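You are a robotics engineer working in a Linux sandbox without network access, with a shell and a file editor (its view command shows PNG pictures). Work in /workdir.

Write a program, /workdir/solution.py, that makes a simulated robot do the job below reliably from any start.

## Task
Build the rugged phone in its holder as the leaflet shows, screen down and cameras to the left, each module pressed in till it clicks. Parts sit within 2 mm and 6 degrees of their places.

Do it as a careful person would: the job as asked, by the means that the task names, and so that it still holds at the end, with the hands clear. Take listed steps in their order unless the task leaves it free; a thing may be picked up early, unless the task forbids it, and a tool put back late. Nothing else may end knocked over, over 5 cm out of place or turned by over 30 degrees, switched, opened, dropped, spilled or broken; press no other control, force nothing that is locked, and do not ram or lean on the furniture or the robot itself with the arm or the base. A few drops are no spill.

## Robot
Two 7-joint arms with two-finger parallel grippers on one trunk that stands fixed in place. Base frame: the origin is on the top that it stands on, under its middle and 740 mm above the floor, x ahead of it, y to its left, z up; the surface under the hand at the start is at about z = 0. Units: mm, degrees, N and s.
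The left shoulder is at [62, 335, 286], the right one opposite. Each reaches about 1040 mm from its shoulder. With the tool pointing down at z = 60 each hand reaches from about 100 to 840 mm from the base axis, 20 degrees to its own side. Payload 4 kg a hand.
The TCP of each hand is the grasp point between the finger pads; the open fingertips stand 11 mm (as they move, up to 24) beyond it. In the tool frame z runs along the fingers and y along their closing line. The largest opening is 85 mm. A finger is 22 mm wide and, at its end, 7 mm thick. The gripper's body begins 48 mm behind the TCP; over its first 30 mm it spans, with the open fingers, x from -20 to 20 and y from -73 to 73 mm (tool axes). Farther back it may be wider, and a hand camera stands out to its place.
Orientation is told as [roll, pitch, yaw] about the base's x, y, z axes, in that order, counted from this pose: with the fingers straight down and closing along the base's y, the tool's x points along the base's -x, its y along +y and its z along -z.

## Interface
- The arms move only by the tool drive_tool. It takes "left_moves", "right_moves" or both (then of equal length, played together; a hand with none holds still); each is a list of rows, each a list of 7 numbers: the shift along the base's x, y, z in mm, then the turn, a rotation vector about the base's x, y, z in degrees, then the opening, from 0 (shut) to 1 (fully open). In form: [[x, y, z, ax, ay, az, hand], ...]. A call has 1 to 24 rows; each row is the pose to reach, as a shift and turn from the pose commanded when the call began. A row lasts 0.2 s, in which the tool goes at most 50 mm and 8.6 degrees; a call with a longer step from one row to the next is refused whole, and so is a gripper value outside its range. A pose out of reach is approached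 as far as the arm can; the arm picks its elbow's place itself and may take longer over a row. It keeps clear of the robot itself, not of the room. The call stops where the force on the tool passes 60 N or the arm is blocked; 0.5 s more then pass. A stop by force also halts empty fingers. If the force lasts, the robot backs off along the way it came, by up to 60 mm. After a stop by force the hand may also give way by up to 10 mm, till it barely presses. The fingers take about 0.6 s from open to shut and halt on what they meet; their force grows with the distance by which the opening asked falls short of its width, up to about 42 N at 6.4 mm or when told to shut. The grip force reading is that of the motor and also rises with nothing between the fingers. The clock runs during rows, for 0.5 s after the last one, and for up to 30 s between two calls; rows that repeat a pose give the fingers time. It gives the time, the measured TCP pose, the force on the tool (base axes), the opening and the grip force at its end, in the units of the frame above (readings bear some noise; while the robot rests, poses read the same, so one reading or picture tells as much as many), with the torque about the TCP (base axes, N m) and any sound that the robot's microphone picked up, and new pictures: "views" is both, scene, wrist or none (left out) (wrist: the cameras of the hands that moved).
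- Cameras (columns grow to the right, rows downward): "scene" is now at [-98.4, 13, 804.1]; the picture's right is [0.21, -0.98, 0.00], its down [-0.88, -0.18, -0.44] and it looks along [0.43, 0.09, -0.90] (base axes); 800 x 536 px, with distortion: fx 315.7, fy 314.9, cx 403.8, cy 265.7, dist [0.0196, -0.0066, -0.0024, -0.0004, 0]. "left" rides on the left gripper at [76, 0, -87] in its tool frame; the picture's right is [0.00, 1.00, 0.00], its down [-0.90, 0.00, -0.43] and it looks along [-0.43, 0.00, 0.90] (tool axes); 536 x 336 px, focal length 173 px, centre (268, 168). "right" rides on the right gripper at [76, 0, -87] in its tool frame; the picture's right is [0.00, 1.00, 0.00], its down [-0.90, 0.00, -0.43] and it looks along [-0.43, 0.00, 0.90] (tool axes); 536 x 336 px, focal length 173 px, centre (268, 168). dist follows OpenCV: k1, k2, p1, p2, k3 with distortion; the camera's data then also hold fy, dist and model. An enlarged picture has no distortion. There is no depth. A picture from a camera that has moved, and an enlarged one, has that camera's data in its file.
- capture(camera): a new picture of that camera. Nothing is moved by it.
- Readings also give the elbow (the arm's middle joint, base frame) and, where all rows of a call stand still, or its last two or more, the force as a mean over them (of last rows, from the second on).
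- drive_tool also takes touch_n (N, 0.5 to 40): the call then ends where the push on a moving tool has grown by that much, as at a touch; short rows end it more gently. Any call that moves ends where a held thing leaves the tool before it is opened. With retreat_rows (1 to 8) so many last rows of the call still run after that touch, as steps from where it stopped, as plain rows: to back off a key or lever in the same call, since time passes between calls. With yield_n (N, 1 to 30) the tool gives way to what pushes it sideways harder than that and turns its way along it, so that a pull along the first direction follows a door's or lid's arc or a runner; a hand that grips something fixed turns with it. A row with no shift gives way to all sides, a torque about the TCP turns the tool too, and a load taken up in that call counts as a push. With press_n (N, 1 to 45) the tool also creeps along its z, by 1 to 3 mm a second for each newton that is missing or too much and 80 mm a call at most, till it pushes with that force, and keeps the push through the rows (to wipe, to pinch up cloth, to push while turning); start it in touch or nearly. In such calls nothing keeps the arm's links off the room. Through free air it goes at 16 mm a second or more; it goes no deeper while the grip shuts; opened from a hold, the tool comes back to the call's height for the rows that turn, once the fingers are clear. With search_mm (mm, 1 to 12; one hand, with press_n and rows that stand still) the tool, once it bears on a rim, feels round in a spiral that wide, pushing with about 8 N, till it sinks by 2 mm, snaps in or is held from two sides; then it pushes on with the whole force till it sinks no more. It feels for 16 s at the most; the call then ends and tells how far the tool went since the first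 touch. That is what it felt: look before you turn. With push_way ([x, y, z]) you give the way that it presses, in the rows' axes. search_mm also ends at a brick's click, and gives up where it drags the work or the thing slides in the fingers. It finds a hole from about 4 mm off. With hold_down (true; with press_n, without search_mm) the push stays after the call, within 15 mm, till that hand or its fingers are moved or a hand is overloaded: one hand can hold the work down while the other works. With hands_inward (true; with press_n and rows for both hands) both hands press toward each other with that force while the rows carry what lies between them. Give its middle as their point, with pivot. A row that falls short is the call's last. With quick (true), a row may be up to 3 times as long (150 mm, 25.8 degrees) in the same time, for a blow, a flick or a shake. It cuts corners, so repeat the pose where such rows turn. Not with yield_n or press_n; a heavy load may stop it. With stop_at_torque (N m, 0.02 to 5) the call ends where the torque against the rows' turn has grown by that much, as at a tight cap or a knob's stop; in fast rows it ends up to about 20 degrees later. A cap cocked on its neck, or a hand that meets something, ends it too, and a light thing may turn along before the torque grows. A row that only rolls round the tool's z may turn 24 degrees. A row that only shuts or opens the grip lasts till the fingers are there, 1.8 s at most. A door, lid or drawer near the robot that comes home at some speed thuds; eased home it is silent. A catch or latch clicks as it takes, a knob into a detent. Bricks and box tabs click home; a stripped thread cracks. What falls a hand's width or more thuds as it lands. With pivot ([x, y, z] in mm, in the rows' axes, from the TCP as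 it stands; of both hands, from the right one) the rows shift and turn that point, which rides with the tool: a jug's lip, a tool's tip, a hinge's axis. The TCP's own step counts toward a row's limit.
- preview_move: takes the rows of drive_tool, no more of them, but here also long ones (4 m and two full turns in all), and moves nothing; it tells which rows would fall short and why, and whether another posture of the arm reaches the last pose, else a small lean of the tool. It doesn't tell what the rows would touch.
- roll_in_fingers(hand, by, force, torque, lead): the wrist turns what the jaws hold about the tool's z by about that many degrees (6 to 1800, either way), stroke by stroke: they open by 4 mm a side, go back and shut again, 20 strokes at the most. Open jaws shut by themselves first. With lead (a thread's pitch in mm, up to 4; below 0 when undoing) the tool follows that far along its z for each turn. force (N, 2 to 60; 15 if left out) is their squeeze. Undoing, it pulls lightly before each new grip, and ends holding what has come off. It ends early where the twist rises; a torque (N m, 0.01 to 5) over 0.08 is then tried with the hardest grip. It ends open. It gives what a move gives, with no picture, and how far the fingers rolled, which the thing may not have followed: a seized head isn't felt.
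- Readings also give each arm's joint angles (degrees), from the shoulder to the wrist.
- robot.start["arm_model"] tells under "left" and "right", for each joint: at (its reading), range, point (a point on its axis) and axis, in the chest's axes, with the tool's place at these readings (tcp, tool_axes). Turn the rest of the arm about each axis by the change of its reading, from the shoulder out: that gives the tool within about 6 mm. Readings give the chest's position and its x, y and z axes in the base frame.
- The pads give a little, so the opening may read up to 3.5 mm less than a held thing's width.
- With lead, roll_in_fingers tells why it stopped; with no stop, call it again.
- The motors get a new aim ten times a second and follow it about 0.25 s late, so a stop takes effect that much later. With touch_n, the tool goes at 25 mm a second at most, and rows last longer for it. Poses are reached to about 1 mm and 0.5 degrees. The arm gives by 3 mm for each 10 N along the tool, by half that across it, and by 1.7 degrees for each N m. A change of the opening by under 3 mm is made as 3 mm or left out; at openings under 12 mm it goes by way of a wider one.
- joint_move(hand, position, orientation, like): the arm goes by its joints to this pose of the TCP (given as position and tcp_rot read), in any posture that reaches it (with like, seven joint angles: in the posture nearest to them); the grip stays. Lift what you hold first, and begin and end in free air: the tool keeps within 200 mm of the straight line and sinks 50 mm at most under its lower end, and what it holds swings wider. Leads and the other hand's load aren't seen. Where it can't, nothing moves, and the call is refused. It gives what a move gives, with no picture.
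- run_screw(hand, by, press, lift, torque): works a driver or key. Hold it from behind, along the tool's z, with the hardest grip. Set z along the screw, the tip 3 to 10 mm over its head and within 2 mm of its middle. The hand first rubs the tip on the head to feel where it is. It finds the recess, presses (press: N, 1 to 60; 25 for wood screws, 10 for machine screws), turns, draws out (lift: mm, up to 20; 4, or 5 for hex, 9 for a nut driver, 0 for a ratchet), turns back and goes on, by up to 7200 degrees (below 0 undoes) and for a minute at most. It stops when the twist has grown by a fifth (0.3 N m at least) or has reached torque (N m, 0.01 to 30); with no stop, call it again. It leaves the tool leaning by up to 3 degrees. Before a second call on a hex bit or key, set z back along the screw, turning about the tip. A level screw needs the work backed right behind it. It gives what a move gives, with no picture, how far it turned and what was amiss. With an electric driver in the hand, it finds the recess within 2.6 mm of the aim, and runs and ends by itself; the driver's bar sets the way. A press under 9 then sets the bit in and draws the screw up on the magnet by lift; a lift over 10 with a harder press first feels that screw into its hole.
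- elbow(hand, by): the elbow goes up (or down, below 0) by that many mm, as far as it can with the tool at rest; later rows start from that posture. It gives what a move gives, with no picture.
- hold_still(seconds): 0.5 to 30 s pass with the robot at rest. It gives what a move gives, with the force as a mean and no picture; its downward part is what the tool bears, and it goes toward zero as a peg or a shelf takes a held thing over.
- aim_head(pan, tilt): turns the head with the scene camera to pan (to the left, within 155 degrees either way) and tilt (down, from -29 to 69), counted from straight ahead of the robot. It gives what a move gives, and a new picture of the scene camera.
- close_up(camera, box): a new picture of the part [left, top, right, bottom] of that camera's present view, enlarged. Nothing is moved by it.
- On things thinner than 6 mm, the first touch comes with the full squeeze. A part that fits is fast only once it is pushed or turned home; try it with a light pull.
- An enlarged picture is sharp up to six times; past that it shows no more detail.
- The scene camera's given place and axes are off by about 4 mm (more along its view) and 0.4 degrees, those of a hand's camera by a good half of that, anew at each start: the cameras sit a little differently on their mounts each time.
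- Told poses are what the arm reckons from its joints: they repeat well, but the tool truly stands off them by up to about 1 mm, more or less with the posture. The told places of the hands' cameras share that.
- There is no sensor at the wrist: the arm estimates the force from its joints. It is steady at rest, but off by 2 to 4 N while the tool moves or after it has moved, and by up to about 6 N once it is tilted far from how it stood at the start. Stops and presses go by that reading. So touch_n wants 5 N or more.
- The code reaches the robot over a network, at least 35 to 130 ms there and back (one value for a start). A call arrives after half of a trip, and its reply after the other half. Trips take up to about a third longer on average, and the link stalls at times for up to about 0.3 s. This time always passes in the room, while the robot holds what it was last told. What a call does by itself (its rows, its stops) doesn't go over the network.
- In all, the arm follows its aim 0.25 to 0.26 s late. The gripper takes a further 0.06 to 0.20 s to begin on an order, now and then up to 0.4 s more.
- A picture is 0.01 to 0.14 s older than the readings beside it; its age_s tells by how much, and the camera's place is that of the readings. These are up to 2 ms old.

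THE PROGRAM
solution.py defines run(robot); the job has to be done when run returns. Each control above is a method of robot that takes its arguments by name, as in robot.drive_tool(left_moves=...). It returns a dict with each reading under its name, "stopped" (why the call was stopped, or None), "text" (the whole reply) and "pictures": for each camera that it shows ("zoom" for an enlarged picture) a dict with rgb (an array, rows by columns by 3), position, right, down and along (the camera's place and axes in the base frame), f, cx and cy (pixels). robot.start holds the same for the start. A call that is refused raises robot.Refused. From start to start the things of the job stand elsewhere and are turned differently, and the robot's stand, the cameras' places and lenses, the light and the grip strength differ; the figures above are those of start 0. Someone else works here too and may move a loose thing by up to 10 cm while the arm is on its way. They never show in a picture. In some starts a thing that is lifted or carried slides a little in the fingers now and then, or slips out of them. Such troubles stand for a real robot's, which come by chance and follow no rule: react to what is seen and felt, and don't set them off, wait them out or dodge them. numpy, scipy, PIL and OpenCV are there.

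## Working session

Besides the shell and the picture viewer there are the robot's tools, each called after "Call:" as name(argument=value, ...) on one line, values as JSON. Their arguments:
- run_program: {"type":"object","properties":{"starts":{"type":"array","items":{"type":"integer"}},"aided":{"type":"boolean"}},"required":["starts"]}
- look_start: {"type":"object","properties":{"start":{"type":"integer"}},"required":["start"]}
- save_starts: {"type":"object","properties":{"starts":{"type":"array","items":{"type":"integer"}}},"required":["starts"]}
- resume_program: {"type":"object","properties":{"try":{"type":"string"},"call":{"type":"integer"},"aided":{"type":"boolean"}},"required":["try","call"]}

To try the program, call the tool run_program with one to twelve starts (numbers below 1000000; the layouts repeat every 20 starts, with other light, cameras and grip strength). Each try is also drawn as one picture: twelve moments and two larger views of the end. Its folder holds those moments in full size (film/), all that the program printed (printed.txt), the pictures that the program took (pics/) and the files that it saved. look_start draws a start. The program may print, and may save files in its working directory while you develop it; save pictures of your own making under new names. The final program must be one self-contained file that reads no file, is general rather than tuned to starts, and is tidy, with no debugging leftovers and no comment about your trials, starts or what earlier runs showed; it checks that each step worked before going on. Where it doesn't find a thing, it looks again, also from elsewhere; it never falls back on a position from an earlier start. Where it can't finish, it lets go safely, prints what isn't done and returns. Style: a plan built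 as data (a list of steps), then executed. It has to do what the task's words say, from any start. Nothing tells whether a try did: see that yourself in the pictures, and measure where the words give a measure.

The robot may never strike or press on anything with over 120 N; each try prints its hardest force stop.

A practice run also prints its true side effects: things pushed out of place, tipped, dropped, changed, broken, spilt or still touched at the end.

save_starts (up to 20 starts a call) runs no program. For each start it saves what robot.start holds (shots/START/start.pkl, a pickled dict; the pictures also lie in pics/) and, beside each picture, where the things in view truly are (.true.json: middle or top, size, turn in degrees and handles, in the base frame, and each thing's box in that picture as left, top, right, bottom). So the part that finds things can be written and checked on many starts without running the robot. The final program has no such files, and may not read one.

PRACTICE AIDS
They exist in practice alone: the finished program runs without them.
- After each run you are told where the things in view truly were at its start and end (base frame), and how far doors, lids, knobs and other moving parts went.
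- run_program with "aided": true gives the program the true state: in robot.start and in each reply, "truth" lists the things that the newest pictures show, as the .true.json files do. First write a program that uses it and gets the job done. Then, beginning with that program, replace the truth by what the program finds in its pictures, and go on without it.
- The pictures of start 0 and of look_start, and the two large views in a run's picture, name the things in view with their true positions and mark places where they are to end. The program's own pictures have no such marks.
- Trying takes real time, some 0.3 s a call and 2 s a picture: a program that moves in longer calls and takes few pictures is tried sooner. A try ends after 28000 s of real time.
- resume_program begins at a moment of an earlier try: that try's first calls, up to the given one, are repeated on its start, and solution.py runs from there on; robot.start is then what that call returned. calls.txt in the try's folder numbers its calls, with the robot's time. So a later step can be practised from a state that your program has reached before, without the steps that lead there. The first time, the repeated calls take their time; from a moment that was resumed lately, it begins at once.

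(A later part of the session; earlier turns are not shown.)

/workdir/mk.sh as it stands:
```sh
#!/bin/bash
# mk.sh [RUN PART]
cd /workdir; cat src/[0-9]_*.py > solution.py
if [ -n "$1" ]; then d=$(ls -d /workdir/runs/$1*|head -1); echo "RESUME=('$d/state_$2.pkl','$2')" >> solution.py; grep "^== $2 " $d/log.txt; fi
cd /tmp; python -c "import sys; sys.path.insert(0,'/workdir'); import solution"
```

View /workdir/runs/072_start148/film.png

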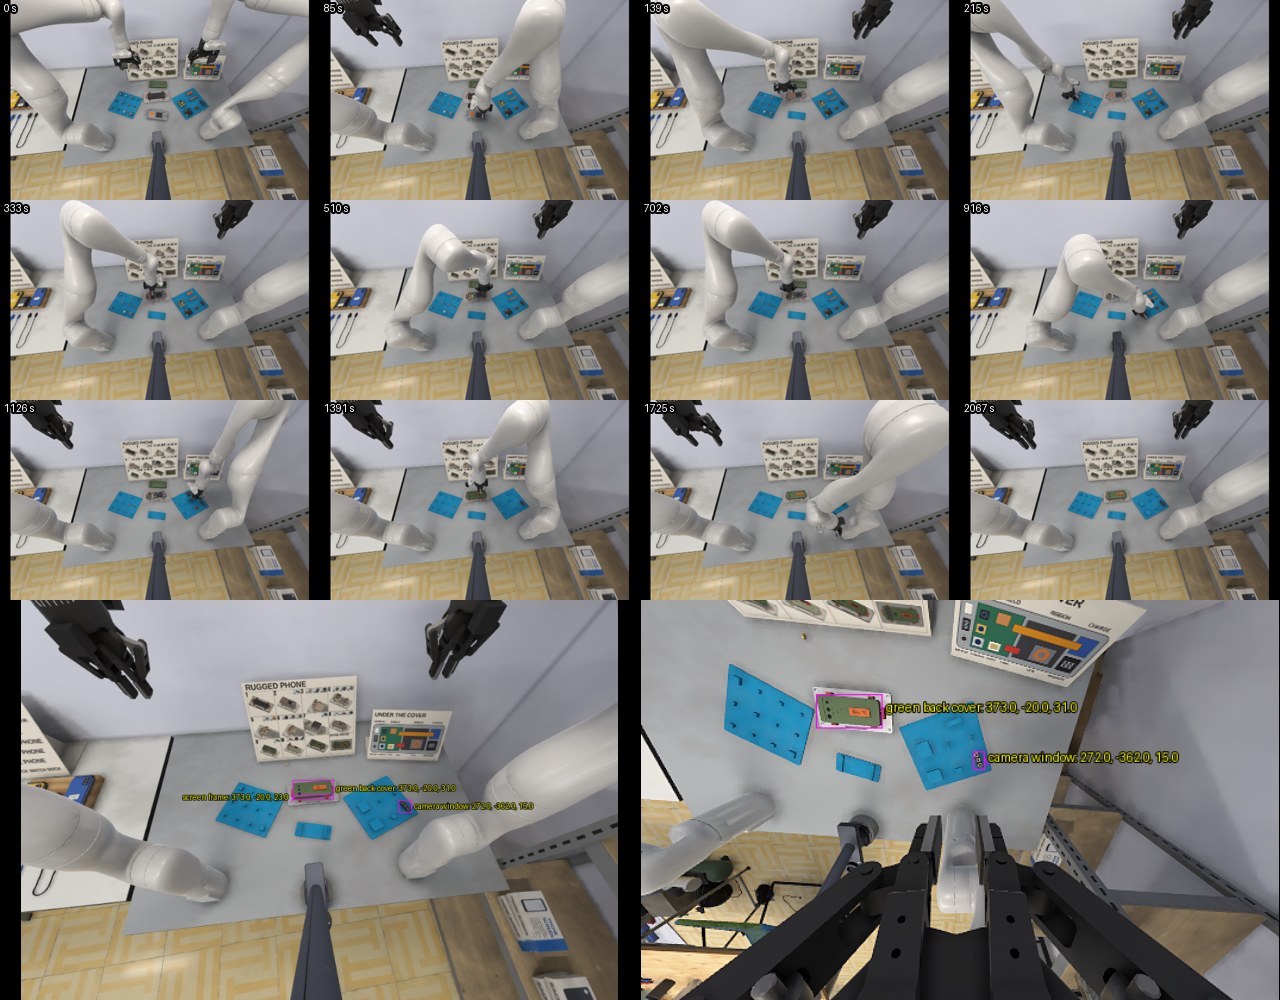

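```bash
cd /workdir && cp solution.py solution_072.py && cp -r src src_072 && cat src/5_arm.py && cat src/9_debug.py && tail -25 src/7_job.py
```

```text
# ---------------------------------------------------------------- the arms

FULL_OPENING = 85.0
FINGERS_DOWN = np.diag([-1.0, 1.0, -1.0])
UPPER_ARM, FOREARM, WRIST_BEHIND_TCP = 420.8, 314.3, 309.5
WRIST_RANGE = (247.0, 722.0)
TWIST_SLACK = 25.0
TRAVEL_HEIGHT, PARKING_RADIUS = 125.0, 290.0
NEARLY_SHUT, SQUEEZE = 2.2, 3.5


def tool_pose(position, yaw, lean=(0, 0)):
    """The tool pointing down, turned by yaw and then leant about its own x and y."""
    return Pose(position, turn((0, 0, yaw)) @ FINGERS_DOWN @ turn((*lean, 0)))


def yaw_and_lean(pose):
    """The reverse of tool_pose."""
    down = np.array([0, 0, -1.0]) @ pose.R
    axis = np.cross(down, (0, 0, 1))
    lean = axis * np.degrees(np.arctan2(np.linalg.norm(axis), down[2])) / max(np.linalg.norm(axis), 1e-9)
    return Pose(R=pose.R @ turn(-lean) @ FINGERS_DOWN).yaw, lean[:2]


def up(pose, height):
    return pose.shifted((0, 0, height))


def at_height(pose, z):
    return Pose((*pose.p[:2], z), pose.R)


def beyond_reach(wrists):
    """How much too near or too far these places of a wrist are, counted from its shoulder."""
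    distances = np.linalg.norm(wrists, axis=-1)
    return np.abs(distances - np.clip(distances, *WRIST_RANGE))


def camera_pose(picture):
    axes = np.column_stack([picture["right"], picture["down"], picture["along"]])
    return Pose(picture["position"], Rotation.from_matrix(axes).as_matrix())


class Arm:
    """One arm with its gripper and its hand camera."""

    def __init__(self, robot, side):
        self.robot, self.side = robot, side
        self.reading = robot.start
        self.aim, self.opening_aim = self.pose, FULL_OPENING
        self.parked = None
        model = robot.start["arm_model"][side]
        self.shoulder = np.array([*model["point"][0][:2], model["point"][1][2]]) + robot.start["chest position"]
        self.swing_sign, self.roll_sign = np.sign(model["axis"][0][2]), np.sign(model["axis"][6][2])
        self.wide_picture = robot.start["pictures"][side]
        self.mount = self.pose.inverse() @ camera_pose(self.wide_picture)
        self.told_mounts = {}
        self.clicked = False

    @property
    def pose(self):
        angles = self.reading[self.side + "_tcp_rot"]
        return Pose(self.reading[self.side + "_position"],
                    Rotation.from_euler("xyz", angles, degrees=True).as_matrix() @ FINGERS_DOWN)

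    @property
    def opening(self):
        return self.reading[self.side + "_opening"]

    @property
    def push(self):
        return self.reading[self.side + "_wrist_force"][2]

    def holds(self, width):
        return self.opening - self.opening_aim > 1.2 and abs(self.opening - width) < 2

    # ---- reach

    def wrist(self, pose):
        return pose.apply((0, 0, -WRIST_BEHIND_TCP)) - self.shoulder

    def within_reach(self, pose):
        """The pose, leant about the fingertips by no more than it takes to be reached."""
        x, y, _ = self.wrist(pose)
        axis = np.array([-y, x, 0]) / np.hypot(x, y) * np.sign(np.mean(WRIST_RANGE) - np.hypot(x, y))
        tips, leans = pose.apply((0, 0, tip_reach(10))), np.outer(np.arange(0, 30, 0.5), axis)
        wrists = tips - self.shoulder + turn(leans) @ (self.wrist(pose) + self.shoulder - tips)
        return pose.turned_about(tips, leans[beyond_reach(wrists).argmin()])

    def polar(self, pose):
        """A pose as the wrist's radius and bearing from the shoulder, height, twist and lean.

        The last joint runs from end to end as the twist goes from 0 to 360.
        """
        x, y, _ = self.wrist(pose)
        bearing = np.degrees(np.arctan2(y, x))
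        yaw, lean = yaw_and_lean(pose)
        return np.r_[np.hypot(x, y), bearing, pose.p[2], (yaw - bearing) % 360, lean]

    def from_polar(self, radius, bearing, height, twist, *lean):
        R = tool_pose((0, 0, 0), twist + bearing, lean).R
        position = self.shoulder + turn((0, 0, bearing))[:, 0] * radius + WRIST_BEHIND_TCP * R[:, 2]
        return Pose((*position[:2], height), R)

    def upright_posture(self, pose):
        """The joint angles that reach a pose with the elbow straight above the line to the wrist."""
        radius, bearing, _, twist = self.polar(pose)[:4]
        wrist = self.wrist(pose)
        bend = np.arccos(np.clip((wrist @ wrist - UPPER_ARM ** 2 - FOREARM ** 2) / (2 * UPPER_ARM * FOREARM), -1, 1))
        lift = np.arctan2(radius, wrist[2]) - np.arctan2(FOREARM * np.sin(bend), UPPER_ARM + FOREARM * np.cos(bend))
        lift, bend = np.degrees([lift, bend])
        angles = self.swing_sign * bearing, lift, 0, bend, 0, 180 - lift - bend, self.roll_sign * (twist - 180)
        return [float(angle) for angle in angles]

    def path_to(self, target, stride, least=1):
        """Poses along an arc round the shoulder, which stays in reach where both of its ends are."""
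        start, end = self.polar(self.aim), self.polar(target)
        by_joint = 180 + self.roll_sign * self.reading[self.side + "_joint angles"][6]
        start[3] = by_joint + wrap(start[3] - by_joint)
        short_way = start[3] + wrap(end[3] - start[3])
        if -TWIST_SLACK < short_way < 360 + TWIST_SLACK or abs(short_way - start[3]) < 10:
            end[3] = short_way
        change = end - start
        length = max(np.linalg.norm(target.p - self.aim.p), np.radians(abs(change[1])) * max(start[0], end[0]))
        angle = abs(change[1] + change[3]) + np.linalg.norm(change[4:])
        count = max(int(max(length / stride, angle / 7.5)) + 1, least)
        return [self.from_polar(*(start + change * k / count)) for k in range(1, count + 1)]

    # ---- motion

    def drive(self, poses, opening=None, **options):
        """Plays poses as rows; the aim is what the robot was last told."""
        self.opening_aim = self.opening_aim if opening is None else float(np.clip(opening, 0, FULL_OPENING))
        rows = [[*map(float, pose.p - self.aim.p), *map(float, turn_vector(pose.R @ self.aim.R.T)),
                 self.opening_aim / FULL_OPENING] for pose in poses]
        try:
            self.reading = self.robot.drive_tool(**{self.side + "_moves": rows}, **options)
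        except self.robot.Refused as refusal:
            raise Trouble(f"the {self.side} arm refused a move: {refusal}") from refusal
        self.aim = poses[-1]
        heard = str(self.reading.get("heard") or "")
        if "snap" in heard or "pop" in heard:
            self.clicked = heard.rfind("snap") > heard.rfind("pop")
        if self.reading["stopped"] or "out of reach" in self.reading["text"]:
            self.aim = self.pose
            raise Trouble(f"the {self.side} arm did not finish a move: {self.reading['stopped'] or 'out of reach'}")

    def follow(self, poses, opening=None, **options):
        self.parked = None
        poses = [*poses, poses[-1]]
        for first in range(0, len(poses), 20):
            self.drive(poses[first:first + 20], opening, **options)

    def go(self, target, opening=None, stride=30.0, **options):
        self.follow(self.path_to(target, stride), opening, **options)

    def settle(self, target):
        """Eases onto a pose with small bobs that free the joints, and makes up for what it misses by."""
        aim = self.aim
        for _ in range(4):
            self.drive([up(aim, height) for height in (2, 0, 1.2, 0, 0.6, 0, 0)])
            miss = target.p - self.pose.p
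            if np.linalg.norm(miss[:2]) < 0.35 and abs(miss[2]) < 0.45:
                break
            aim = aim.shifted(np.clip(0.7 * miss, -0.6, 0.6))

    def rest_on_ground(self, depth):
        """Sinks by at most this much, and ends barely pressing on what it meets."""
        self.drive([up(self.aim, -depth)] * 4)
        self.drive([at_height(self.aim, self.pose.p[2] - 0.4)] * 2)

    def set_opening(self, opening):
        self.drive([self.aim] * 4, opening)

    def stand_at(self, pose, opening):
        """Goes to a pose and waits till the hand and the fingers are at rest."""
        self.go(self.within_reach(pose), opening)
        self.set_opening(opening)

    def travel(self, target):
        """Takes the empty hand to a pose high over the table, into the upright posture."""
        if self.aim.p[2] < TRAVEL_HEIGHT - 5:
            self.go(self.within_reach(at_height(self.aim, TRAVEL_HEIGHT)))
        angles = Rotation.from_matrix(target.R @ FINGERS_DOWN).as_euler("xyz", degrees=True)
        self.parked = None
        try:
            self.reading = self.robot.joint_move(hand=self.side, position=target.p.tolist(),
                                                 orientation=angles.tolist(), like=self.upright_posture(target))
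        except self.robot.Refused:
            self.go(target)
            return
        self.aim = target
        if self.reading["stopped"]:
            self.aim = self.pose
            raise Trouble(f"the {self.side} arm did not finish a move: {self.reading['stopped']}")

    def park(self, radius=PARKING_RADIUS):
        """Up and out of the other arm's way, with the camera looking down on the table."""
        if self.parked != radius:
            self.travel(self.from_polar(radius, -5 * np.sign(self.shoulder[1]), 510, 180, 0, 0))
            self.parked = radius

    # ---- the hand camera

    def finger_blinds(self):
        """Boxes round the fingers and the palm, in the tool frame."""
        gap, tip = self.opening / 2, tip_reach(self.opening)
        boxes = [((0, 0, -75), (21, 75, 28))]
        for side in SIGNS:
            boxes += [((0, side * (gap + 3.5), tip - 20), (11.3, 3.8, 20.3)),
                      ((0, side * (gap + 12), tip - 42), (14, 10, 30)),
                      ((0, side * (0.85 * gap + 22), -35), (20, 0.15 * gap + 20, 22))]
        return [(Pose(middle), np.array(half)) for middle, half in boxes]

    def look(self, points):
        """An enlarged picture that holds these points."""
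        wide = View(self.wide_picture, self.pose @ self.mount)
        pixels = np.clip(wide.project(np.asarray(points, float)), 0, wide.size)
        low, high = pixels.min(0), pixels.max(0)
        size = wide.size * np.clip(np.max((high - low) / wide.size), 1 / 6, 1)
        corner = np.clip((low + high - size) / 2, 0, wide.size - size)
        try:
            reply = self.robot.close_up(camera=self.side, box=np.r_[corner, corner + size].tolist())
        except self.robot.Refused as refusal:
            raise Trouble(f"the {self.side} camera gave no picture: {refusal}") from refusal
        picture = reply["pictures"]["zoom"]
        self.told_mounts[self.reading["time_s"]] = self.pose.inverse() @ camera_pose(picture)
        tool = camera_pose(picture) @ mean_pose(self.told_mounts.values()).inverse()
        return View(picture, tool @ self.mount, tool, [(tool @ pose, half) for pose, half in self.finger_blinds()])

    def scan(self, centre, reach, tile):
        """Pictures that between them cover a rectangle of the table, none much larger than the tile."""
        counts = np.ceil(2 * np.asarray(reach) / tile).astype(int)
        half = reach / counts
        corners = np.array([(i, j) for i in SIGNS for j in SIGNS]) * (half + 10)
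        return [self.look(np.c_[centre - reach + half * (2 * np.array(cell) + 1) + corners, np.full(4, 15.0)])
                for cell in np.ndindex(*counts)]

    def calibrate(self):
        """Finds out how the camera sits on the hand, by looking at the fingers."""
        views, openings = [], []
        for opening in (13, 43, FULL_OPENING):
            self.set_opening(opening)
            view = self.look(self.pose.apply(pad_edges(self.opening)[0] * (1.6, 1.15, 1.15)))
            view.camera = self.mount
            views.append(view)
            openings.append(self.opening)
        mount, support = calibrate_mount(views, openings)
        if support < 0.6:
            raise Trouble(f"the {self.side} camera does not show its fingers")
        self.mount = mount


# ---- DEBUG
from dataclasses import astuple as _astuple
import pickle, time as _time, traceback as _tb
np.set_printoptions(precision=2, suppress=True, linewidth=200)
_F=open('log.txt','w'); _T0=_time.time(); _PRESS=[]; _CALLS=[0]
def _p(*a):
    if _PRESS: _F.write('\n'); _PRESS.clear()
    _F.write(' '.join(map(str,a))+'\n'); _F.flush()
_print=print
def print(*a): _p('PRINT',*a)
def _pack(v): return dict(png=cv2.imencode('.png',v.rgb)[1],f=v.f,cx=v.centre[0],cy=v.centre[1],p=v.camera.p,R=v.camera.R,blinds=[(b.p,b.R,h) for b,h in v.blinds])
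def _s(x):
    if isinstance(x,Pose):
        r=turn_vector(x.R); return '[%.2f %.2f %.2f | %.1f %.1f %.1f]'%(*x.p,*r) if np.linalg.norm(r)<90 else '[%.2f %.2f %.2f | t%.1f]'%(*x.p,180-x.tilt)
    if isinstance(x,tuple): return ' '.join(map(_s,x))
    if isinstance(x,float): return '%.2f'%x
    return str(x)
def _log(self,tag,step,arm,views=(),pose=None,support=None,extra=None,model=None):
    r=arm.reading
    if tag=='press':
        _F.write(('%s press [%.1f %.1f] '%(step.part,*extra[0].p[:2]) if _PRESS[-1:]!=[step.part] else '')+'%.1f:%.0f%s '%(extra[0].p[2],extra[1],r.get('heard') or '')); _PRESS.append(step.part); return
    _p(f"{r['time_s']:.0f}",step.part,tag,arm.side[0],
       '' if pose is None else '(%.1f %.1f %.2f y%.1f t%.1f) s=%.2f'%(*pose.p,pose.yaw,pose.tilt,support),'' if extra is None else _s(extra),
       '' if views else 'w%.1f g%.0f F%s'%(arm.opening,r[arm.side+'_finger_force'],np.round(r[arm.side+'_wrist_force']).astype(int)))
    if views:
        with open('views.pkl','ab') as f:
            pickle.dump(dict(t=r['time_s'],tag=tag,part=step.part,side=arm.side,views=[_pack(v) for v in views],p=pose.p,R=pose.R,support=support,tool=(views[-1].tool.p,views[-1].tool.R),opening=arm.opening,faces=[_astuple(x) for x in (model or step.model).faces],edges=(model or step.model).edges),f)
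Table.log=_log
_survey=Table.survey
def _survey2(self,*a):
    _survey(self,*a)
    _p('survey',round(_time.time()-_T0),'phone',_s(self.phone),len(self.mats),len(self.places),{n:(*np.round(p.p[:2]).astype(int).tolist(),round(p.yaw)) for n,p in self.places.items()})
Table.survey=_survey2
_hits=Table.hits
def _hits2(self,models,areas,foot,**k):
    if not models: return []
    out=_hits(self,models,areas,foot,**k); K=list(models); lost=isinstance(K[0],Lie)
    if areas is not _LAST[0]:
        with open('scans.pkl','ab') as f: pickle.dump(dict(t=self.arms[0].reading['time_s'],foot=foot,areas=[([_pack(v) for v in V],c,r) for V,c,r in areas]),f)
        _LAST[0]=areas; _LAST[1]+=1
    if lost: _p('HITS',_LAST[1]-1,[(K.index(n),*np.round(p.p).astype(int).tolist(),round(p.yaw),round(p.tilt),round(c,2)) for c,n,p in out[:4]])
    return out
_LAST=[None,0]
Table.hits=_hits2
_P=lambda x:(x.p,x.R)
_init=Fitting.__init__
def _init2(self,table,step):
    pickle.dump(dict(call=_CALLS[0],phone=_P(table.phone),places={n:_P(x) for n,x in table.places.items()},stands={n:_P(x) for n,x in table.stands.items()},
        mats=[(_P(p),_astuple(f)) for p,f in table.mats],start={k:v for k,v in table.arms[0].robot.start.items()},
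        arms=[dict(aim=_P(a.aim),mount=_P(a.mount),opening_aim=a.opening_aim,told={k:_P(v) for k,v in a.told_mounts.items()},parked=a.parked,reading={k:v for k,v in a.reading.items() if k!='pictures'}) for a in table.arms]),open(f'state_{step.part}.pkl','wb'))
    _p('==',step.part,'call',_CALLS[0],'real',round(_time.time()-_T0))
    _init(self,table,step)
Fitting.__init__=_init2
RESUME=None; GUESS=None; VERBOSE=(); ONLY=None
_run=run
def run(robot):
    state=None
    if RESUME:
        state=pickle.load(open(RESUME[0],'rb')); _CALLS[0]=state['call']
        k=[s.part for s in PLAN].index(RESUME[1]); done=[s.part for s in PLAN[:k]]
        def restore(self,*a):
            Arm.park=_park; Table.survey=_survey2; self.built=moved(FACES["holder"],(0,0,-BED_HEIGHT))
            self.phone=Pose(*state['phone']); self.holder=self.phone if k else None; self.places={n:Pose(*x) for n,x in state['places'].items()}; self.stands={n:Pose(*x) for n,x in state['stands'].items()}
            self.mats=[(Pose(*p),Face(*f)) for p,f in state['mats']]
            for a,d in zip(self.arms,state['arms']):
                a.aim=Pose(*d['aim']); a.mount=Pose(*d['mount']); a.opening_aim=d['opening_aim']; a.told_mounts={k:Pose(*v) for k,v in d['told'].items()}; a.parked=PARKING_RADIUS if d['parked'] else None; a.reading=d['reading']
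            for s in PLAN[:k]: self.built+=moved(s.model.faces,s.seat)
            if GUESS:
                self.places[RESUME[1]]=Pose.level(*GUESS)
                for a in self.arms:
                    a.reading=robot.start; a.aim=a.pose; a.opening_aim=a.opening; a.parked=None
        Table.survey=restore; _park=Arm.park; Table.find_holder=Arm.park=Arm.calibrate=lambda self:None
        _co=Fitting.carry_out
        Fitting.__init__=lambda self,table,step: setattr(self,'step',step) if step.part in done else _init2(self,table,step)
        Fitting.carry_out=lambda self: None if self.step.part in done else _co(self)
    class Spy:
        start=state['start'] if state else robot.start
        def __getattr__(self,k):
            v=getattr(robot,k)
            if k=='Refused' or not callable(v): return v
            def call(**a):
                _CALLS[0]+=1
                try: r=v(**a)
                except robot.Refused as e:
                    _p('REFUSED',k,str(e)[:200]); raise
                names=[f.name for f in _tb.extract_stack()]
                if k=='preview_move': return r
                if k=='drive_tool' and set(VERBOSE)&set(names):
                    h='left' if 'left_moves' in a else 'right'; _p('   V',_CALLS[0],names[-4:-2],np.round(a[h+'_moves'][-1],2)[[0,1,2,6]],np.array(r[h+'_position']),'w',r[h+'_opening'],'g',r[h+'_finger_force'],'F',r[h+'_wrist_force'])
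                if r.get('stopped') or 'reach' in r['text'] or 'short' in r['text']: _p('STOPPED',r.get('time_s'),k,names[-6:-1],str(r['stopped'])[:70] if r['stopped'] else ([l[:300] for l in r['text'].split('\n') if 'reach' in l or 'short' in l],[r[h+'_joint angles'] for h in('left','right') if r[h+'_position'][2]<300]),[np.round(r[h+'_position']) for h in('left','right') if r[h+'_position'][2]<300])
                if r.get('heard') and (r['heard']!='snap' or 'press' not in names): _p('HEARD',r['heard'],'call',_CALLS[0],names[-5:-1])
                return r
            return call
    if ONLY:
        _i3=Fitting.__init__; names=[s.part for s in PLAN]
        def _i4(self,table,step):
            if names.index(step.part)>names.index(ONLY): raise Trouble('enough')
            _i3(self,table,step)
        Fitting.__init__=_i4
    _run(Spy()); _p('END real',round(_time.time()-_T0),'rss',__import__('resource').getrusage(0).ru_maxrss//1024)
        arm.go(arm.within_reach(up(touch, 12)), stride=5)
        return arm.clicked if self.step.clicks else self.look_again().tilt < FLAT


def run(robot):
    arms, to_do = [Arm(robot, side) for side in ("left", "right")], list(PLAN)
    table = Table(arms)
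    try:
        for arm in arms:
            arm.park()
            arm.calibrate()
        table.find_holder()
        table.survey(PLAN)
        while to_do:
            for arm in arms:
                arm.clicked = False
            Fitting(table, to_do[0]).carry_out()
            to_do.pop(0)
    except Trouble as trouble:
        print(f"Stopped at the {to_do[0].title}: {trouble}. Not fitted:", ", ".join(step.title for step in to_do))
    for arm in arms:
        with suppress(Trouble):
            arm.park()
```

```bash
cd /workdir && cat src/4_find.py && sed -n 1,84p src/6_plan.py; grep -il leaflet shots/0/pics/*.json start0/pics/*.json; ls shots | wc -l; ls dev | tr '\n' ' '
```

```text
# ---------------------------------------------------------------- finding a part

class Model:
    """The faces of a part as edges to fit, solids that hide, and a drawing to search for."""
    plain = False

    def __init__(self, faces, symmetry=360):
        self.faces, self.symmetry = faces, symmetry
        self.edges = join([face.edges() for face in faces if face.sharp])
        self.wireframe = join([self.edges, *[face.wireframe() for face in faces if face.depth]])
        self.solids = [box for face in faces if face.depth for box in face.boxes()]
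        corners = np.vstack([face.corners[:, :2] for face in faces])
        self.half = np.abs(corners).max(0)
        self.top = max(face.z for face in faces)
        self.level = float(np.median(self.edges[0][:, 2]))
        self.radius = float(np.linalg.norm(corners, axis=1).max())
        self.size = 2 * np.sqrt(self.half.prod())
        self.grain, self.leeway = max(0.45, self.size / 50), max(14, self.size / 4)
        self.vividness = np.interp(self.size, (30, 100), (1, 0.78))     # large parts have few marks to match

    def corners(self, pose, margin=0.0):
        box = [(u, v, z) for u in SIGNS for v in SIGNS for z in (0, 1)] * np.r_[self.half + margin, self.top]
        return pose.apply(box)

    def footprint(self, share=1.0):
        """Points all over the plane of its foot, or over the middle of it."""
        return grid(np.linspace(-share, share, 41), 2) * np.r_[self.half, 0]

    def gap(self, pose, other):
        """How far apart its corners lie in two poses, sideways."""
        return float(np.linalg.norm((self.corners(pose) - self.corners(other))[:, :2], axis=1).mean())

    def solids_at(self, pose):
        return [(pose @ middle, half) for middle, half in self.solids]

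    def patches(self, sight):
        """The outlines and colours that show from above, along whatever line of sight."""
        return [(face.outline, face.colour) for face in self.faces if face.colour]

    @lru_cache(maxsize=192)
    def pattern(self, yaw, step, slope):
        """The part on a mat, seen at a slope: its colours and its edges, each with the weights of its pixels."""
        fine, reach = 4, int((self.radius + self.top * np.hypot(*slope)) / step) + 5
        size, R = (2 * reach + 1) * fine, turn((0, 0, yaw))
        image = np.full((size, size, 4), (*MAT, 0), np.uint8)
        for outline, colour in self.patches((*slope, 1) @ R):
            corners = outline @ R[:2].T * fine / step + (size - 1) / 2
            cv2.fillConvexPoly(image, np.round(corners * 16).astype(np.int32), (*colour, 255), shift=4)
        image = cv2.resize(image, (size // fine,) * 2, interpolation=cv2.INTER_AREA).astype(np.float32)
        drawing, cover = np.ascontiguousarray(image[..., :3]), image[..., 3] / 255
        inner, outer = cv2.erode(cover, np.ones((3, 3))) + 0.2 * cover, cv2.dilate(cover, np.ones((5, 5)))
        colours = cv2.GaussianBlur(drawing, (0, 0), 0.6)
        return colours - (colours.mean(2) * inner).sum() / inner.sum(), inner, edge_field(drawing), outer


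class Tumbled(Model):
    """A part after a turn that lays it on its back or its side. It is known by its shape alone."""
    plain = True

    def __init__(self, upright, R):
        self.bodies, on_back = [face for face in upright.faces if face.depth], R[2, 2] < -0.5
        corners = np.vstack([face.corners - (0, 0, depth) for face in self.bodies for depth in (0, face.depth)]) @ R.T
        middle = (corners.min(0) + corners.max(0)) / 2
        self.own = Pose((*-middle[:2], -upright.corners(Pose(R=R))[:, 2].min()), R)
        faces, edges = [], []
        for face in self.bodies:
            length, width, depth = np.abs(R) @ np.r_[2 * face.half, face.depth]
            u, v, z = self.own.apply(face.core)
            faces.append(Face(u, v, z + depth / 2, length, face.width if on_back else width, face.colour, depth,
                              face.corner if on_back else 0.5))
            edges.append(carried(self.own, face.wireframe()) if face.is_disc else faces[-1].wireframe())
        super().__init__(faces, upright.symmetry if on_back else 180 if len(faces) == 1 else 360)
        self.edges, self.solids = join(edges), upright.solids_at(self.own)

    def patches(self, sight):
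        """The sides that face the eye, from the farthest on. The upper ones stand out most."""
        for face in sorted(self.bodies, key=lambda body: self.own.apply(body.core) @ sight):
            top, foot = (self.own.apply(face.corners - (0, 0, depth)) for depth in (0, face.depth))
            for side in [top, foot[::-1], *np.stack([top, foot, np.roll(foot, -1, 0), np.roll(top, -1, 0)], axis=1)]:
                normal = unit(np.cross(side[1] - side[0], side[2] - side[1]))
                if normal @ sight > 0:
                    shade = np.add(MAT, 80.0 if normal[2] > 0.01 else 22.0)
                    yield side - np.outer(side[:, 2] - self.level, sight), shade


def top_view(views, plane, reach, step):
    """The pictures laid on the xy plane of a pose, x along the columns and y along the rows, and each pixel's place."""
    x, y = (np.arange(-int(r / step), int(r / step) + 1) * step for r in np.broadcast_to(reach, 2))
    places = np.stack(np.broadcast_arrays(x[None], y[:, None], 0.0), axis=-1)
    points, image, border = plane.apply(places), np.zeros(places.shape, np.float32), np.ones(places.shape[:2])
    for view in views:
        if view.contains(view.project(points[::4, ::4])).any():
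            pixels = view.project(points)
            inside = np.minimum(pixels, view.size - pixels).min(2)
            source = view.blurred(round(0.4 * step * view.pixels_per_mm(plane.p), 1))
            at = (pixels - 0.5).astype(np.float32)
            image[inside > border] = cv2.remap(source, at[..., 0], at[..., 1], cv2.INTER_LINEAR)[inside > border]
            border = np.maximum(border, inside)
    return image, places


def edge_field(image):
    """The direction of the edges at each pixel, whichever of their sides is the brighter."""
    smooth = cv2.GaussianBlur(image, (0, 0), 0.7)
    dx, dy = (cv2.Sobel(smooth, cv2.CV_32F, *order) / 8 for order in ((1, 0), (0, 1)))
    energy = (dx * dx + dy * dy).sum(2, keepdims=True)
    return np.dstack([(dx * dx - dy * dy).sum(2), (2 * dx * dy).sum(2)]) / (energy + 150)


def likeness(model, image, yaws, step, slope):
    """For each pixel, how like the part its colours and edges are (1 at best), and at which yaw."""
    def correlate(a, b):
        return cv2.filter2D(a, -1, b, borderType=cv2.BORDER_CONSTANT)

    field = edge_field(image)
    sums, squares, energy = image.sum(2), (image ** 2).sum(2), (field ** 2).sum(2)
    scores = []
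    for yaw in yaws:
        colours, inner, lines, outer = model.pattern(yaw, step, slope)
        count = 3 * inner.sum()
        variance = correlate(squares, inner) - correlate(sums, inner) ** 2 / count
        colour = sum(correlate(image[..., k], colours[..., k] * inner) for k in range(3))
        colour /= np.sqrt((np.maximum(variance, 0) + 30 * count) * ((colours ** 2).sum(2) * inner).sum())
        shape = sum(correlate(field[..., k], lines[..., k] * outer) for k in range(2))
        shape /= np.sqrt((correlate(energy, outer) + 0.02 * outer.sum()) * ((lines ** 2).sum(2) * outer).sum())
        scores.append(shape if model.plain else (colour + shape) / 2)
    return np.max(scores, axis=0), np.asarray(yaws)[np.argmax(scores, axis=0)]


def share_explained(things, eye, plane, image, step, size):
    """For each pixel of a top view, what share of the edges round it are outlines of known things."""
    lines, local = np.zeros(image.shape[:2], np.float32), plane.inverse()
    eye = local.apply(eye)
    for pose, faces in things:
        for face in faces:
            rays = (local @ pose).apply(face.corners) - eye
            seen = eye - rays * eye[2] / np.minimum(rays[:, 2:], -1)
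            cells = np.round(seen[:, :2] / step).astype(np.int32) + np.int32(lines.shape[::-1]) // 2
            cv2.fillConvexPoly(lines, cells, 0)
            cv2.polylines(lines, [cells], True, 1, int(1.5 + 0.006 * abs(eye[2]) / step))
    energy, window = (edge_field(image) ** 2).sum(2), (int(size / step) + 5,) * 2
    return cv2.blur(energy * lines, window) / (cv2.blur(energy, window) + 0.01)


def search(model, views, around, reach, yaws, step, count=1, known=()):
    """The likeliest poses of a part in the plane of a pose and within reach of it, each with its score.

    What merely looks like the part on one of the known things scores less.
    """
    plane = around @ Pose((0, 0, model.level))
    eye = plane.inverse().apply(views[0].camera.p)
    slope = tuple(np.round(np.clip(eye[:2] / eye[2], -2, 2), 1) * model.plain)
    image, places = top_view(views, plane, np.add(reach, model.radius + model.top * np.hypot(*slope) + 4 * step), step)
    score, yaw = likeness(model, image, yaws, step, slope)
    if known:
        score *= 1 - 0.7 * share_explained(known, views[0].camera.p, plane, image, step, model.size)
    score[np.any(np.abs(places[..., :2]) > np.add(reach, step), axis=2)] = -1
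    found = []
    for _ in range(count):
        best = np.unravel_index(score.argmax(), score.shape)
        found.append((float(score[best]), around @ Pose.level(*places[best], yaw[best])))
        score[np.linalg.norm(places - places[best], axis=2) < model.half.min()] = -1
    return found


def best_first(found):
    return sorted(found, key=lambda hit: -hit[0])


def could_rest(model, pose, known):
    """Whether the known things there are about as high as the foot of the part."""
    ground = Relief(known, pose.p, model.radius + 4, 2.0).map
    return ground.min() - 8 < pose.p[2] < ground.max() + 9


def search_aslant(model, views, pose, reach, yaws, known=(), slants=(28,)):
    """Searches round a pose for a part that may lie higher or lower and, if upright, may lean on something."""
    level, middle, found = Pose.level(*pose.p, pose.yaw), (0, 0, model.level), []
    flats = [slid_to_height(level, middle, views[0], height + model.level) for height in (2, 13, 26, 37)]
    for flat in [flat for flat in flats if known and could_rest(model, flat, known)] or flats:
        for slant, bearing in [(0, 0), *product(() if model.plain else slants, range(0, 360, 45))]:
            if flat.p[2] + 5 > model.half.min() * np.sin(np.radians(slant)):
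                start = flat.turned_about(flat.apply(middle), slant * turn((0, 0, bearing + pose.yaw))[:, 0])
                score, hit = search(model, views, start, reach, yaws, 1.3 * model.grain)[0]
                found.append((score - 0.002 * slant, hit))
    return best_first(found)


def candidates(model, views, centre, reach, count, known=(), may_lean=False):
    """Searches an area at any yaw, first roughly and then finely."""
    rough = max(0.8, model.size / 22)
    turn_step = float(np.clip(np.degrees(2.5 * rough / model.radius), 6, 22.5))
    yaws = np.add.outer(np.arange(0, model.symmetry, 90), np.linspace(-0.7, 0.7, 5) * turn_step).ravel()
    rough_yaws, found = np.arange(0, model.symmetry, turn_step), []
    for _, pose in search(model, views, Pose(centre), reach, rough_yaws, rough, count, known):
        if may_lean:
            pose = search_aslant(model, views, pose, 4 * rough, yaws, known)[0][1]
        found += search(model, views, pose, 2 * rough, yaws, model.grain, 1, known)
    return found


def blue_mats(views, centre, reach):
    """The pose and the face of each large blue patch."""
    step = 3.0
    image, places = top_view(views, Pose((*centre, MAT_HEIGHT)), reach, step)
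    blue = (image[..., 2] > 1.5 * image[..., 0] + 15).astype(np.uint8)
    _, labels, boxes, _ = cv2.connectedComponentsWithStats(cv2.morphologyEx(blue, cv2.MORPH_OPEN, np.ones((3, 3))))
    rectangles = [cv2.minAreaRect(np.float32(places[labels == label][:, :2] + centre))
                  for label, box in enumerate(boxes) if label and box[-1] * step ** 2 > 9000]
    return [(Pose.level(*middle, 0, yaw), Face(0, 0, MAT_HEIGHT, *np.add(size, step)))
            for middle, size, yaw in rectangles]


def visible_edges(model, pose, view, edges=None):
    points, tangents = edges or model.edges
    seen = view.shows(pose.apply(points), model.solids_at(pose))
    if seen.sum() < 8:
        raise Trouble("it is out of sight")
    return points[seen], tangents[seen]


def best_shift(model, pose, view, shifts):
    """The pose after that one of the shifts which lays most of the model's edges on the picture's."""
    votes = view.edge_votes(*carried(pose, visible_edges(model, pose, view)), shifts)
    return pose.shifted(shifts[votes.argmax()])


def fit(model, pose, views, spread):
    """The pose at which the model's edges lie best on the pictures, and the share of them that do."""
    edges = [visible_edges(model, pose, view) for view in views]
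    x, support = align(views, lambda x: [carried(pose.nudged(x), part) for part in edges],
                       np.array(spread, float), (5, 3, 2))
    return pose.nudged(x), support


def fit_level(model, pose, view, reach, spread=(1, 1, 0.4, 1.5, 1.5, 2.5)):
    """Fits a thing of known height that lies within reach of the pose."""
    return fit(model, best_shift(model, pose, view, grid(np.arange(-reach, reach + 0.1, 0.3), 2)), [view], spread)


def fit_height(model, pose, views, reach, spread):
    """Fits a thing whose pose agrees with the first view, and whose height is within reach of it.

    The two lines of sight may miss each other a little; the second one is then believed.
    """
    first, second = (pose.apply((0, 0, model.level)) - view.camera.p for view in views)
    aside = unit(np.cross(first, second))
    steps = np.array(list(product(np.arange(-reach, reach + 0.1, 0.3), np.arange(-0.75, 0.8, 0.15))))
    found = best_shift(model, pose, views[1], steps @ [first / first[2], aside])
    views = [views[0].shifted((found.p - pose.p) @ aside * aside), views[1]]
    return fit(model, fit(model, found, views, spread)[0], views, spread)


def best_yaw(model, pose, view):
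    """The pose, turned till the sides of the part run along the picture's edges. Round marks cannot tell that."""
    def agreement(turned):
        return view.edge_agreement(*carried(turned, visible_edges(model, turned, view, model.wireframe)))

    reach = min(45, model.symmetry / 2, 300 / model.radius)
    return max((pose @ Pose.level(0, 0, 0, yaw) for yaw in np.linspace(-reach, reach, 91)), key=agreement)


def slid_to_height(pose, point, view, height):
    """The pose, moved along the line of sight to one of its points till that point is at a known height."""
    seen = pose.apply(point)
    ray = seen - view.camera.p
    return pose.shifted(ray * (height - seen[2]) / ray[2])


def levelled(pose, point, view, foot):
    """The level pose with its foot at a known height that shows a point where the given pose shows it."""
    seen = slid_to_height(pose, point, view, foot + point[2]).apply(point)
    return Pose.level(*seen, pose.yaw) @ Pose(np.negative(point))


def merit_of(model, pose, views, support):
    """How well a fitted pose agrees with the pictures, by its edges and by its looks (1 at best)."""
    scores = [search(model, [view], pose, 0, (0,), 0.8 * model.grain)[0][0] for view in views]
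    return (support + 0.7 * max(scores) + 0.3 * min(scores)) / 2 - 0.001 * pose.tilt


def fit_anyhow(model, pose, views):
    """Fits a thing to two pictures, at whatever height and slant it lies. Returns the merit and the pose."""
    def starts():
        yield pose
        found = search_aslant(model, views[:1], pose, 4 + model.size / 8, (-8, -4, 0, 4, 8), slants=(9, 18, 28, 40))
        yield from (start for _, start in found[:10])

    results = [(0.0, pose)]
    for start in starts():
        with suppress(Trouble):
            found, _ = fit_level(model, start, views[0], 2.1, (1.5, 1.5, 2, 3, 3, 3))
            found, support = fit_height(model, found, views, 20, (1, 1, 1, 3, 3, 2))
            results.append((merit_of(model, found, views, support), found))
            if support > 0.8 and found.tilt < 3:
                break
    return best_first(results)[0]


def fit_in_hand(model, held, view, tips):
    """Fits a held thing that may have slid along the pads and turned between them.

    Its distance from the fingertips is hard to see, and is taken to be as it was.
    """
    results = []
    shifts = np.array(list(product(np.arange(-12, 12.1, 0.3), np.arange(-0.9, 1, 0.3), [0]))) @ view.tool.R.T
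    for pitch in np.array([0, -5, 5, -11, 11, -18, 18]) * min(1, 40 / model.radius):
        start = best_shift(model, view.tool @ held.turned_about(tips, (0, pitch, 0)), view, shifts)
        pose, support = fit(model, start, [view], (1, 1, 0.4, 1.5, 1.5, 2))
        ray = pose.apply((0, 0, model.level)) - view.camera.p
        error = pose.inverse().apply(view.tool.apply(tips))[2] - held.inverse().apply(tips)[2]
        found = view.tool.inverse() @ pose.shifted(ray * error / (ray @ pose.R[:, 2]))
        results.append((support - 0.004 * abs(pitch), found, support))
        if support > 0.97:
            break
    return max(results, key=lambda result: result[0])[1:]


class Relief:
    """A map of the heights round a point. Things are poses with faces; later faces replace earlier ones."""

    def __init__(self, things, centre, reach, step):
        self.corner, self.step = centre[:2] - reach, step
        self.map = np.zeros((int(2 * reach / step),) * 2, np.float32)
        for pose, faces in things:
            for face in faces:
                corners = pose.apply(face.corners)
                cv2.fillConvexPoly(self.map, self.cells(corners), float(corners[:, 2].max()))

    def cells(self, points):
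        return np.round((points[:, :2] - self.corner) / self.step).astype(np.int32)

    @property
    def points(self):
        """The middle of each cell, at its height."""
        rows, columns = np.indices(self.map.shape) * self.step
        return np.dstack([columns + self.corner[0], rows + self.corner[1], self.map])

    def under(self, points):
        columns, rows = np.clip(self.cells(points), 0, len(self.map) - 1).T
        return self.map[rows, columns]

    def clearance(self, points):
        return float(np.min(points[:, 2] - self.under(points)))

    def within(self, radius, operation):
        """For each cell, the greatest height within a radius (dilate), or the range of the heights (gradient)."""
        size = 2 * int(round(radius / self.step)) + 1
        return cv2.morphologyEx(self.map, operation, cv2.getStructuringElement(cv2.MORPH_ELLIPSE, (size, size)))

    def cheapest_way(self, costs, start, end):
        """The points from start to end that cross the cells at the least cost."""
        index = np.arange(costs.size).reshape(costs.shape)
        inner = index[1:-1, 1:-1].ravel()
        moves = [(0, 1), (1, 0), (1, 1), (1, -1)]
        sources = np.tile(inner, len(moves))
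        targets = np.concatenate([inner + rows * len(index) + columns for rows, columns in moves])
        weights = np.repeat(np.linalg.norm(moves, axis=1), len(inner)) * (costs.flat[sources] + costs.flat[targets])
        first, last = index[tuple(self.cells(np.array([start, end])).T[::-1])]
        graph = coo_matrix((weights, (sources, targets)), shape=(costs.size,) * 2)
        following = dijkstra(graph, directed=False, indices=last, return_predecessors=True)[1]
        way = [first]
        while way[-1] != last:
            way.append(following[way[-1]])
        return np.vstack([start, self.points.reshape(-1, 3)[way[1:-1]], end])[:, :2]


def spaced_evenly(line, count):
    """So many points at equal distances along a line of points, up to its end."""
    gone = np.r_[0, np.cumsum(np.linalg.norm(np.diff(line, axis=0), axis=1))]
    return np.column_stack([np.interp(np.linspace(0, gone[-1], count + 1)[1:], gone, axis) for axis in line.T])


MODELS = {name: Model(faces, SYMMETRY.get(name, 360)) for name, faces in FACES.items()}


def stand_faces(name):
    """What a part lies on at the start, in the frame of the part."""
    if name == "frame":
        return [Face(0, 0, MAT_HEIGHT - STAND_HEIGHT, 122, 52), *[Face(45 * end, 0, 0, 7, 52) for end in SIGNS]]
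    return [] if name == "cover" else [Face(0, 0, 0, *np.maximum(2 * MODELS[name].half - 5, 4))]


# ---------------------------------------------------------------- the plan

@dataclass(frozen=True)
class Hold:
    """A way to grip a part."""
    closing: str            # the axis of the part along which the fingers close
    width: float            # its width there
    top: float              # its height there
    at: tuple = (0, 0)      # where the middle of the fingers is
    bite: float = 3.9       # how far down its sides the fingertips go

    def tool(self, flip, pitch=0):
        """The tool in the frame of the part. Pitched, with the camera up, it grips with its pads' lower corners."""
        slope = np.tan(np.radians(abs(pitch)))
        to_corner = min(PAD_HALF_WIDTH, 0.4 * self.bite / (slope + 1e-9))
        middle = tool_pose((*self.at, self.top - self.bite + 0.5 * to_corner * slope),
                           flip + (90 if self.closing == "u" else 0), (0, pitch))
        return middle @ Pose((np.sign(pitch) * (PAD_HALF_WIDTH - to_corner), 0, -tip_reach(self.width)))


@dataclass(frozen=True, eq=False)
class Lie:
    """A way in which a part can lie, and how it is gripped then. On its side, its top faces -u."""
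    model: Model
    holds: tuple
    flips: tuple = (0, 180)
    pitch: float = 0.0      # the pitch of the hand that suits best

    @property
    def tumbled(self):
        return self.model.plain

    @property
    def may_face_away(self):
        """Whether its outline leaves open which way its top faces."""
        return self.flips == (0,) and self.model.symmetry == 180


def tumbled_lies(upright):
    """The ways in which a small part can come to rest on its back or its side."""
    sides = [turn((0, -90, 0)) @ turn((0, 0, yaw)) for yaw in range(0, upright.symmetry, 90)]
    for R in [turn((180, 0, 0)), *sides]:
        model = Tumbled(upright, R)
        length, width = 2 * model.half
        bulk = max(model.faces, key=lambda face: face.half.prod() * face.depth)
        across = Hold("v", width, model.top, (bulk.u * (length < 30), 0), model.top)
        along = Hold("u", length, model.top, (0, bulk.v), model.top)
        if R[2, 2] < -0.5 and min(length, width) < 30:
            yield Lie(model, (across,) * int(length < 30) + (along,) * int(width < 30), pitch=-30)
        elif R[2, 2] > -0.5 and model.top < 4.8 * min(length, width) and bulk.z - bulk.depth < 3:
            yield Lie(model, (across,), flips=(0,), pitch=-18)


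@dataclass(frozen=True)
class Step:
    """One part to be fitted."""
    part: str
    title: str
    seat: tuple             # where its foot belongs, in the frame of the phone
    holds: tuple            # the ways to grip it, the usual one first
    press: tuple            # where the shut fingertips press its top, clear of its neighbours
    clicks: bool = True

    @property
    def model(self):
        return MODELS[self.part]

    @cached_property
    def lies(self):
        """The ways in which the part can lie, upright first."""
        return Lie(self.model, self.holds), *tumbled_lies(self.model)

    @property
    def touch(self):
        """The shut fingertips on the point that is pressed."""
        return Hold(self.holds[0].closing, 0, self.press[2], self.press[:2], bite=0)


def either_way(length, width, top, at=(0, 0)):
    """The two ways to grip a block: along it and across it."""
    return Hold("u", length, top, at), Hold("v", width, top)


PLAN = [
20
b2.py b3.py base.py bundle.py cv1.py cv2_.py cv3.py det.py ds.pkl ds.py ds2.pkl ds2.py ds3.py e1.py ed.py ev.py f1.py f2.py f3.py f4.py f5.py f6.py fit.py fp.py full.py jump.py land.py layouts.py lib.py lie1.py lie2.py m1.py m2.py m3.py m4.py m5.py mkset.py new.txt new2.txt new3.txt new4.txt o1.py old.txt par.sh plansim.py pm.py rect.py rise.py routes.py s1.py s2.py s3.py s4.py s5.py s6.py s7.py s8.py scanshow.py show.py show2.py show3.py show4.py snaps.py sum.py sum.sh t1.py t2.py t3.py t4.py vis.py y1.py y2.py y3.py y4.py z1.py z2.py z3.py z4.py 
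```

```bash
cd /workdir && ./mk.sh && cat >> solution.py <<'E'
ONLY='earpiece'; VERBOSE=('place',)
E
```

```text
(no output)
```

Call:
run_program(starts=[149])

```text
start 149: the program ran to its end; ended at 690 s after 373 calls; force stops 0; side effects: none; picture: runs/073_start149/film.png
truly, at the start (base frame, mm): screen frame middle [138.0, -111.0, 16.0], turned -17.0 degrees; earpiece middle [82.0, 192.0, 16.0], turned -50.0 degrees; main board middle [382.0, -242.0, 16.0], turned -83.0 degrees; charge board middle [124.0, 237.0, 16.0], turned -38.0 degrees; loudspeaker middle [156.0, 41.0, 16.0], turned -41.0 degrees; copper shield middle [201.0, 167.0, 15.0], turned -44.0 degrees; card module middle [117.0, 76.0, 15.0], turned -37.0 degrees; large camera middle [121.0, 156.0, 17.0], turned -44.0 degrees; medium camera middle [40.0, 146.0, 16.0], turned -50.0 degrees; phone cell middle [298.0, -250.0, 17.0], turned -85.0 degrees; charging coil middle [302.0, -326.0, 14.0], turned -82.0 degrees; red power link middle [163.0, 117.0, 17.0], turned -43.0 degrees; orange bridge ribbon middle [385.0, -346.0, 17.0], turned -86.0 degrees; green back cover middle [350.0, 35.0, 7.0], turned -55.0 degrees; camera window middle [322.0, -387.0, 15.0], turned -80.0 degrees; orange finger grip middle [436.0, -341.0, 15.0], turned -83.0 degrees
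truly, at the end (base frame, mm): screen frame middle [278.0, -33.0, 23.0], turned -45.0 degrees; earpiece middle [230.0, 14.0, 27.0], turned -45.0 degrees; antenna block middle [243.0, 27.0, 27.0], turned -46.0 degrees; main board middle [382.0, -242.0, 16.0], turned -83.0 degrees; charge board middle [124.0, 237.0, 16.0], turned -38.0 degrees; loudspeaker middle [156.0, 41.0, 16.0], turned -41.0 degrees; copper shield middle [201.0, 167.0, 15.0], turned -44.0 degrees; card module middle [117.0, 76.0, 15.0], turned -37.0 degrees; large camera middle [121.0, 156.0, 17.0], turned -44.0 degrees; medium camera middle [40.0, 146.0, 16.0], turned -50.0 degrees; phone cell middle [298.0, -250.0, 17.0], turned -85.0 degrees; charging coil middle [302.0, -326.0, 14.0], turned -82.0 degrees; red power link middle [163.0, 117.0, 17.0], turned -43.0 degrees; orange bridge ribbon middle [385.0, -346.0, 17.0], turned -86.0 degrees; green back cover middle [380.0, 31.0, 7.0], turned -55.0 degrees; camera window middle [322.0, -387.0, 15.0], turned -80.0 degrees
```

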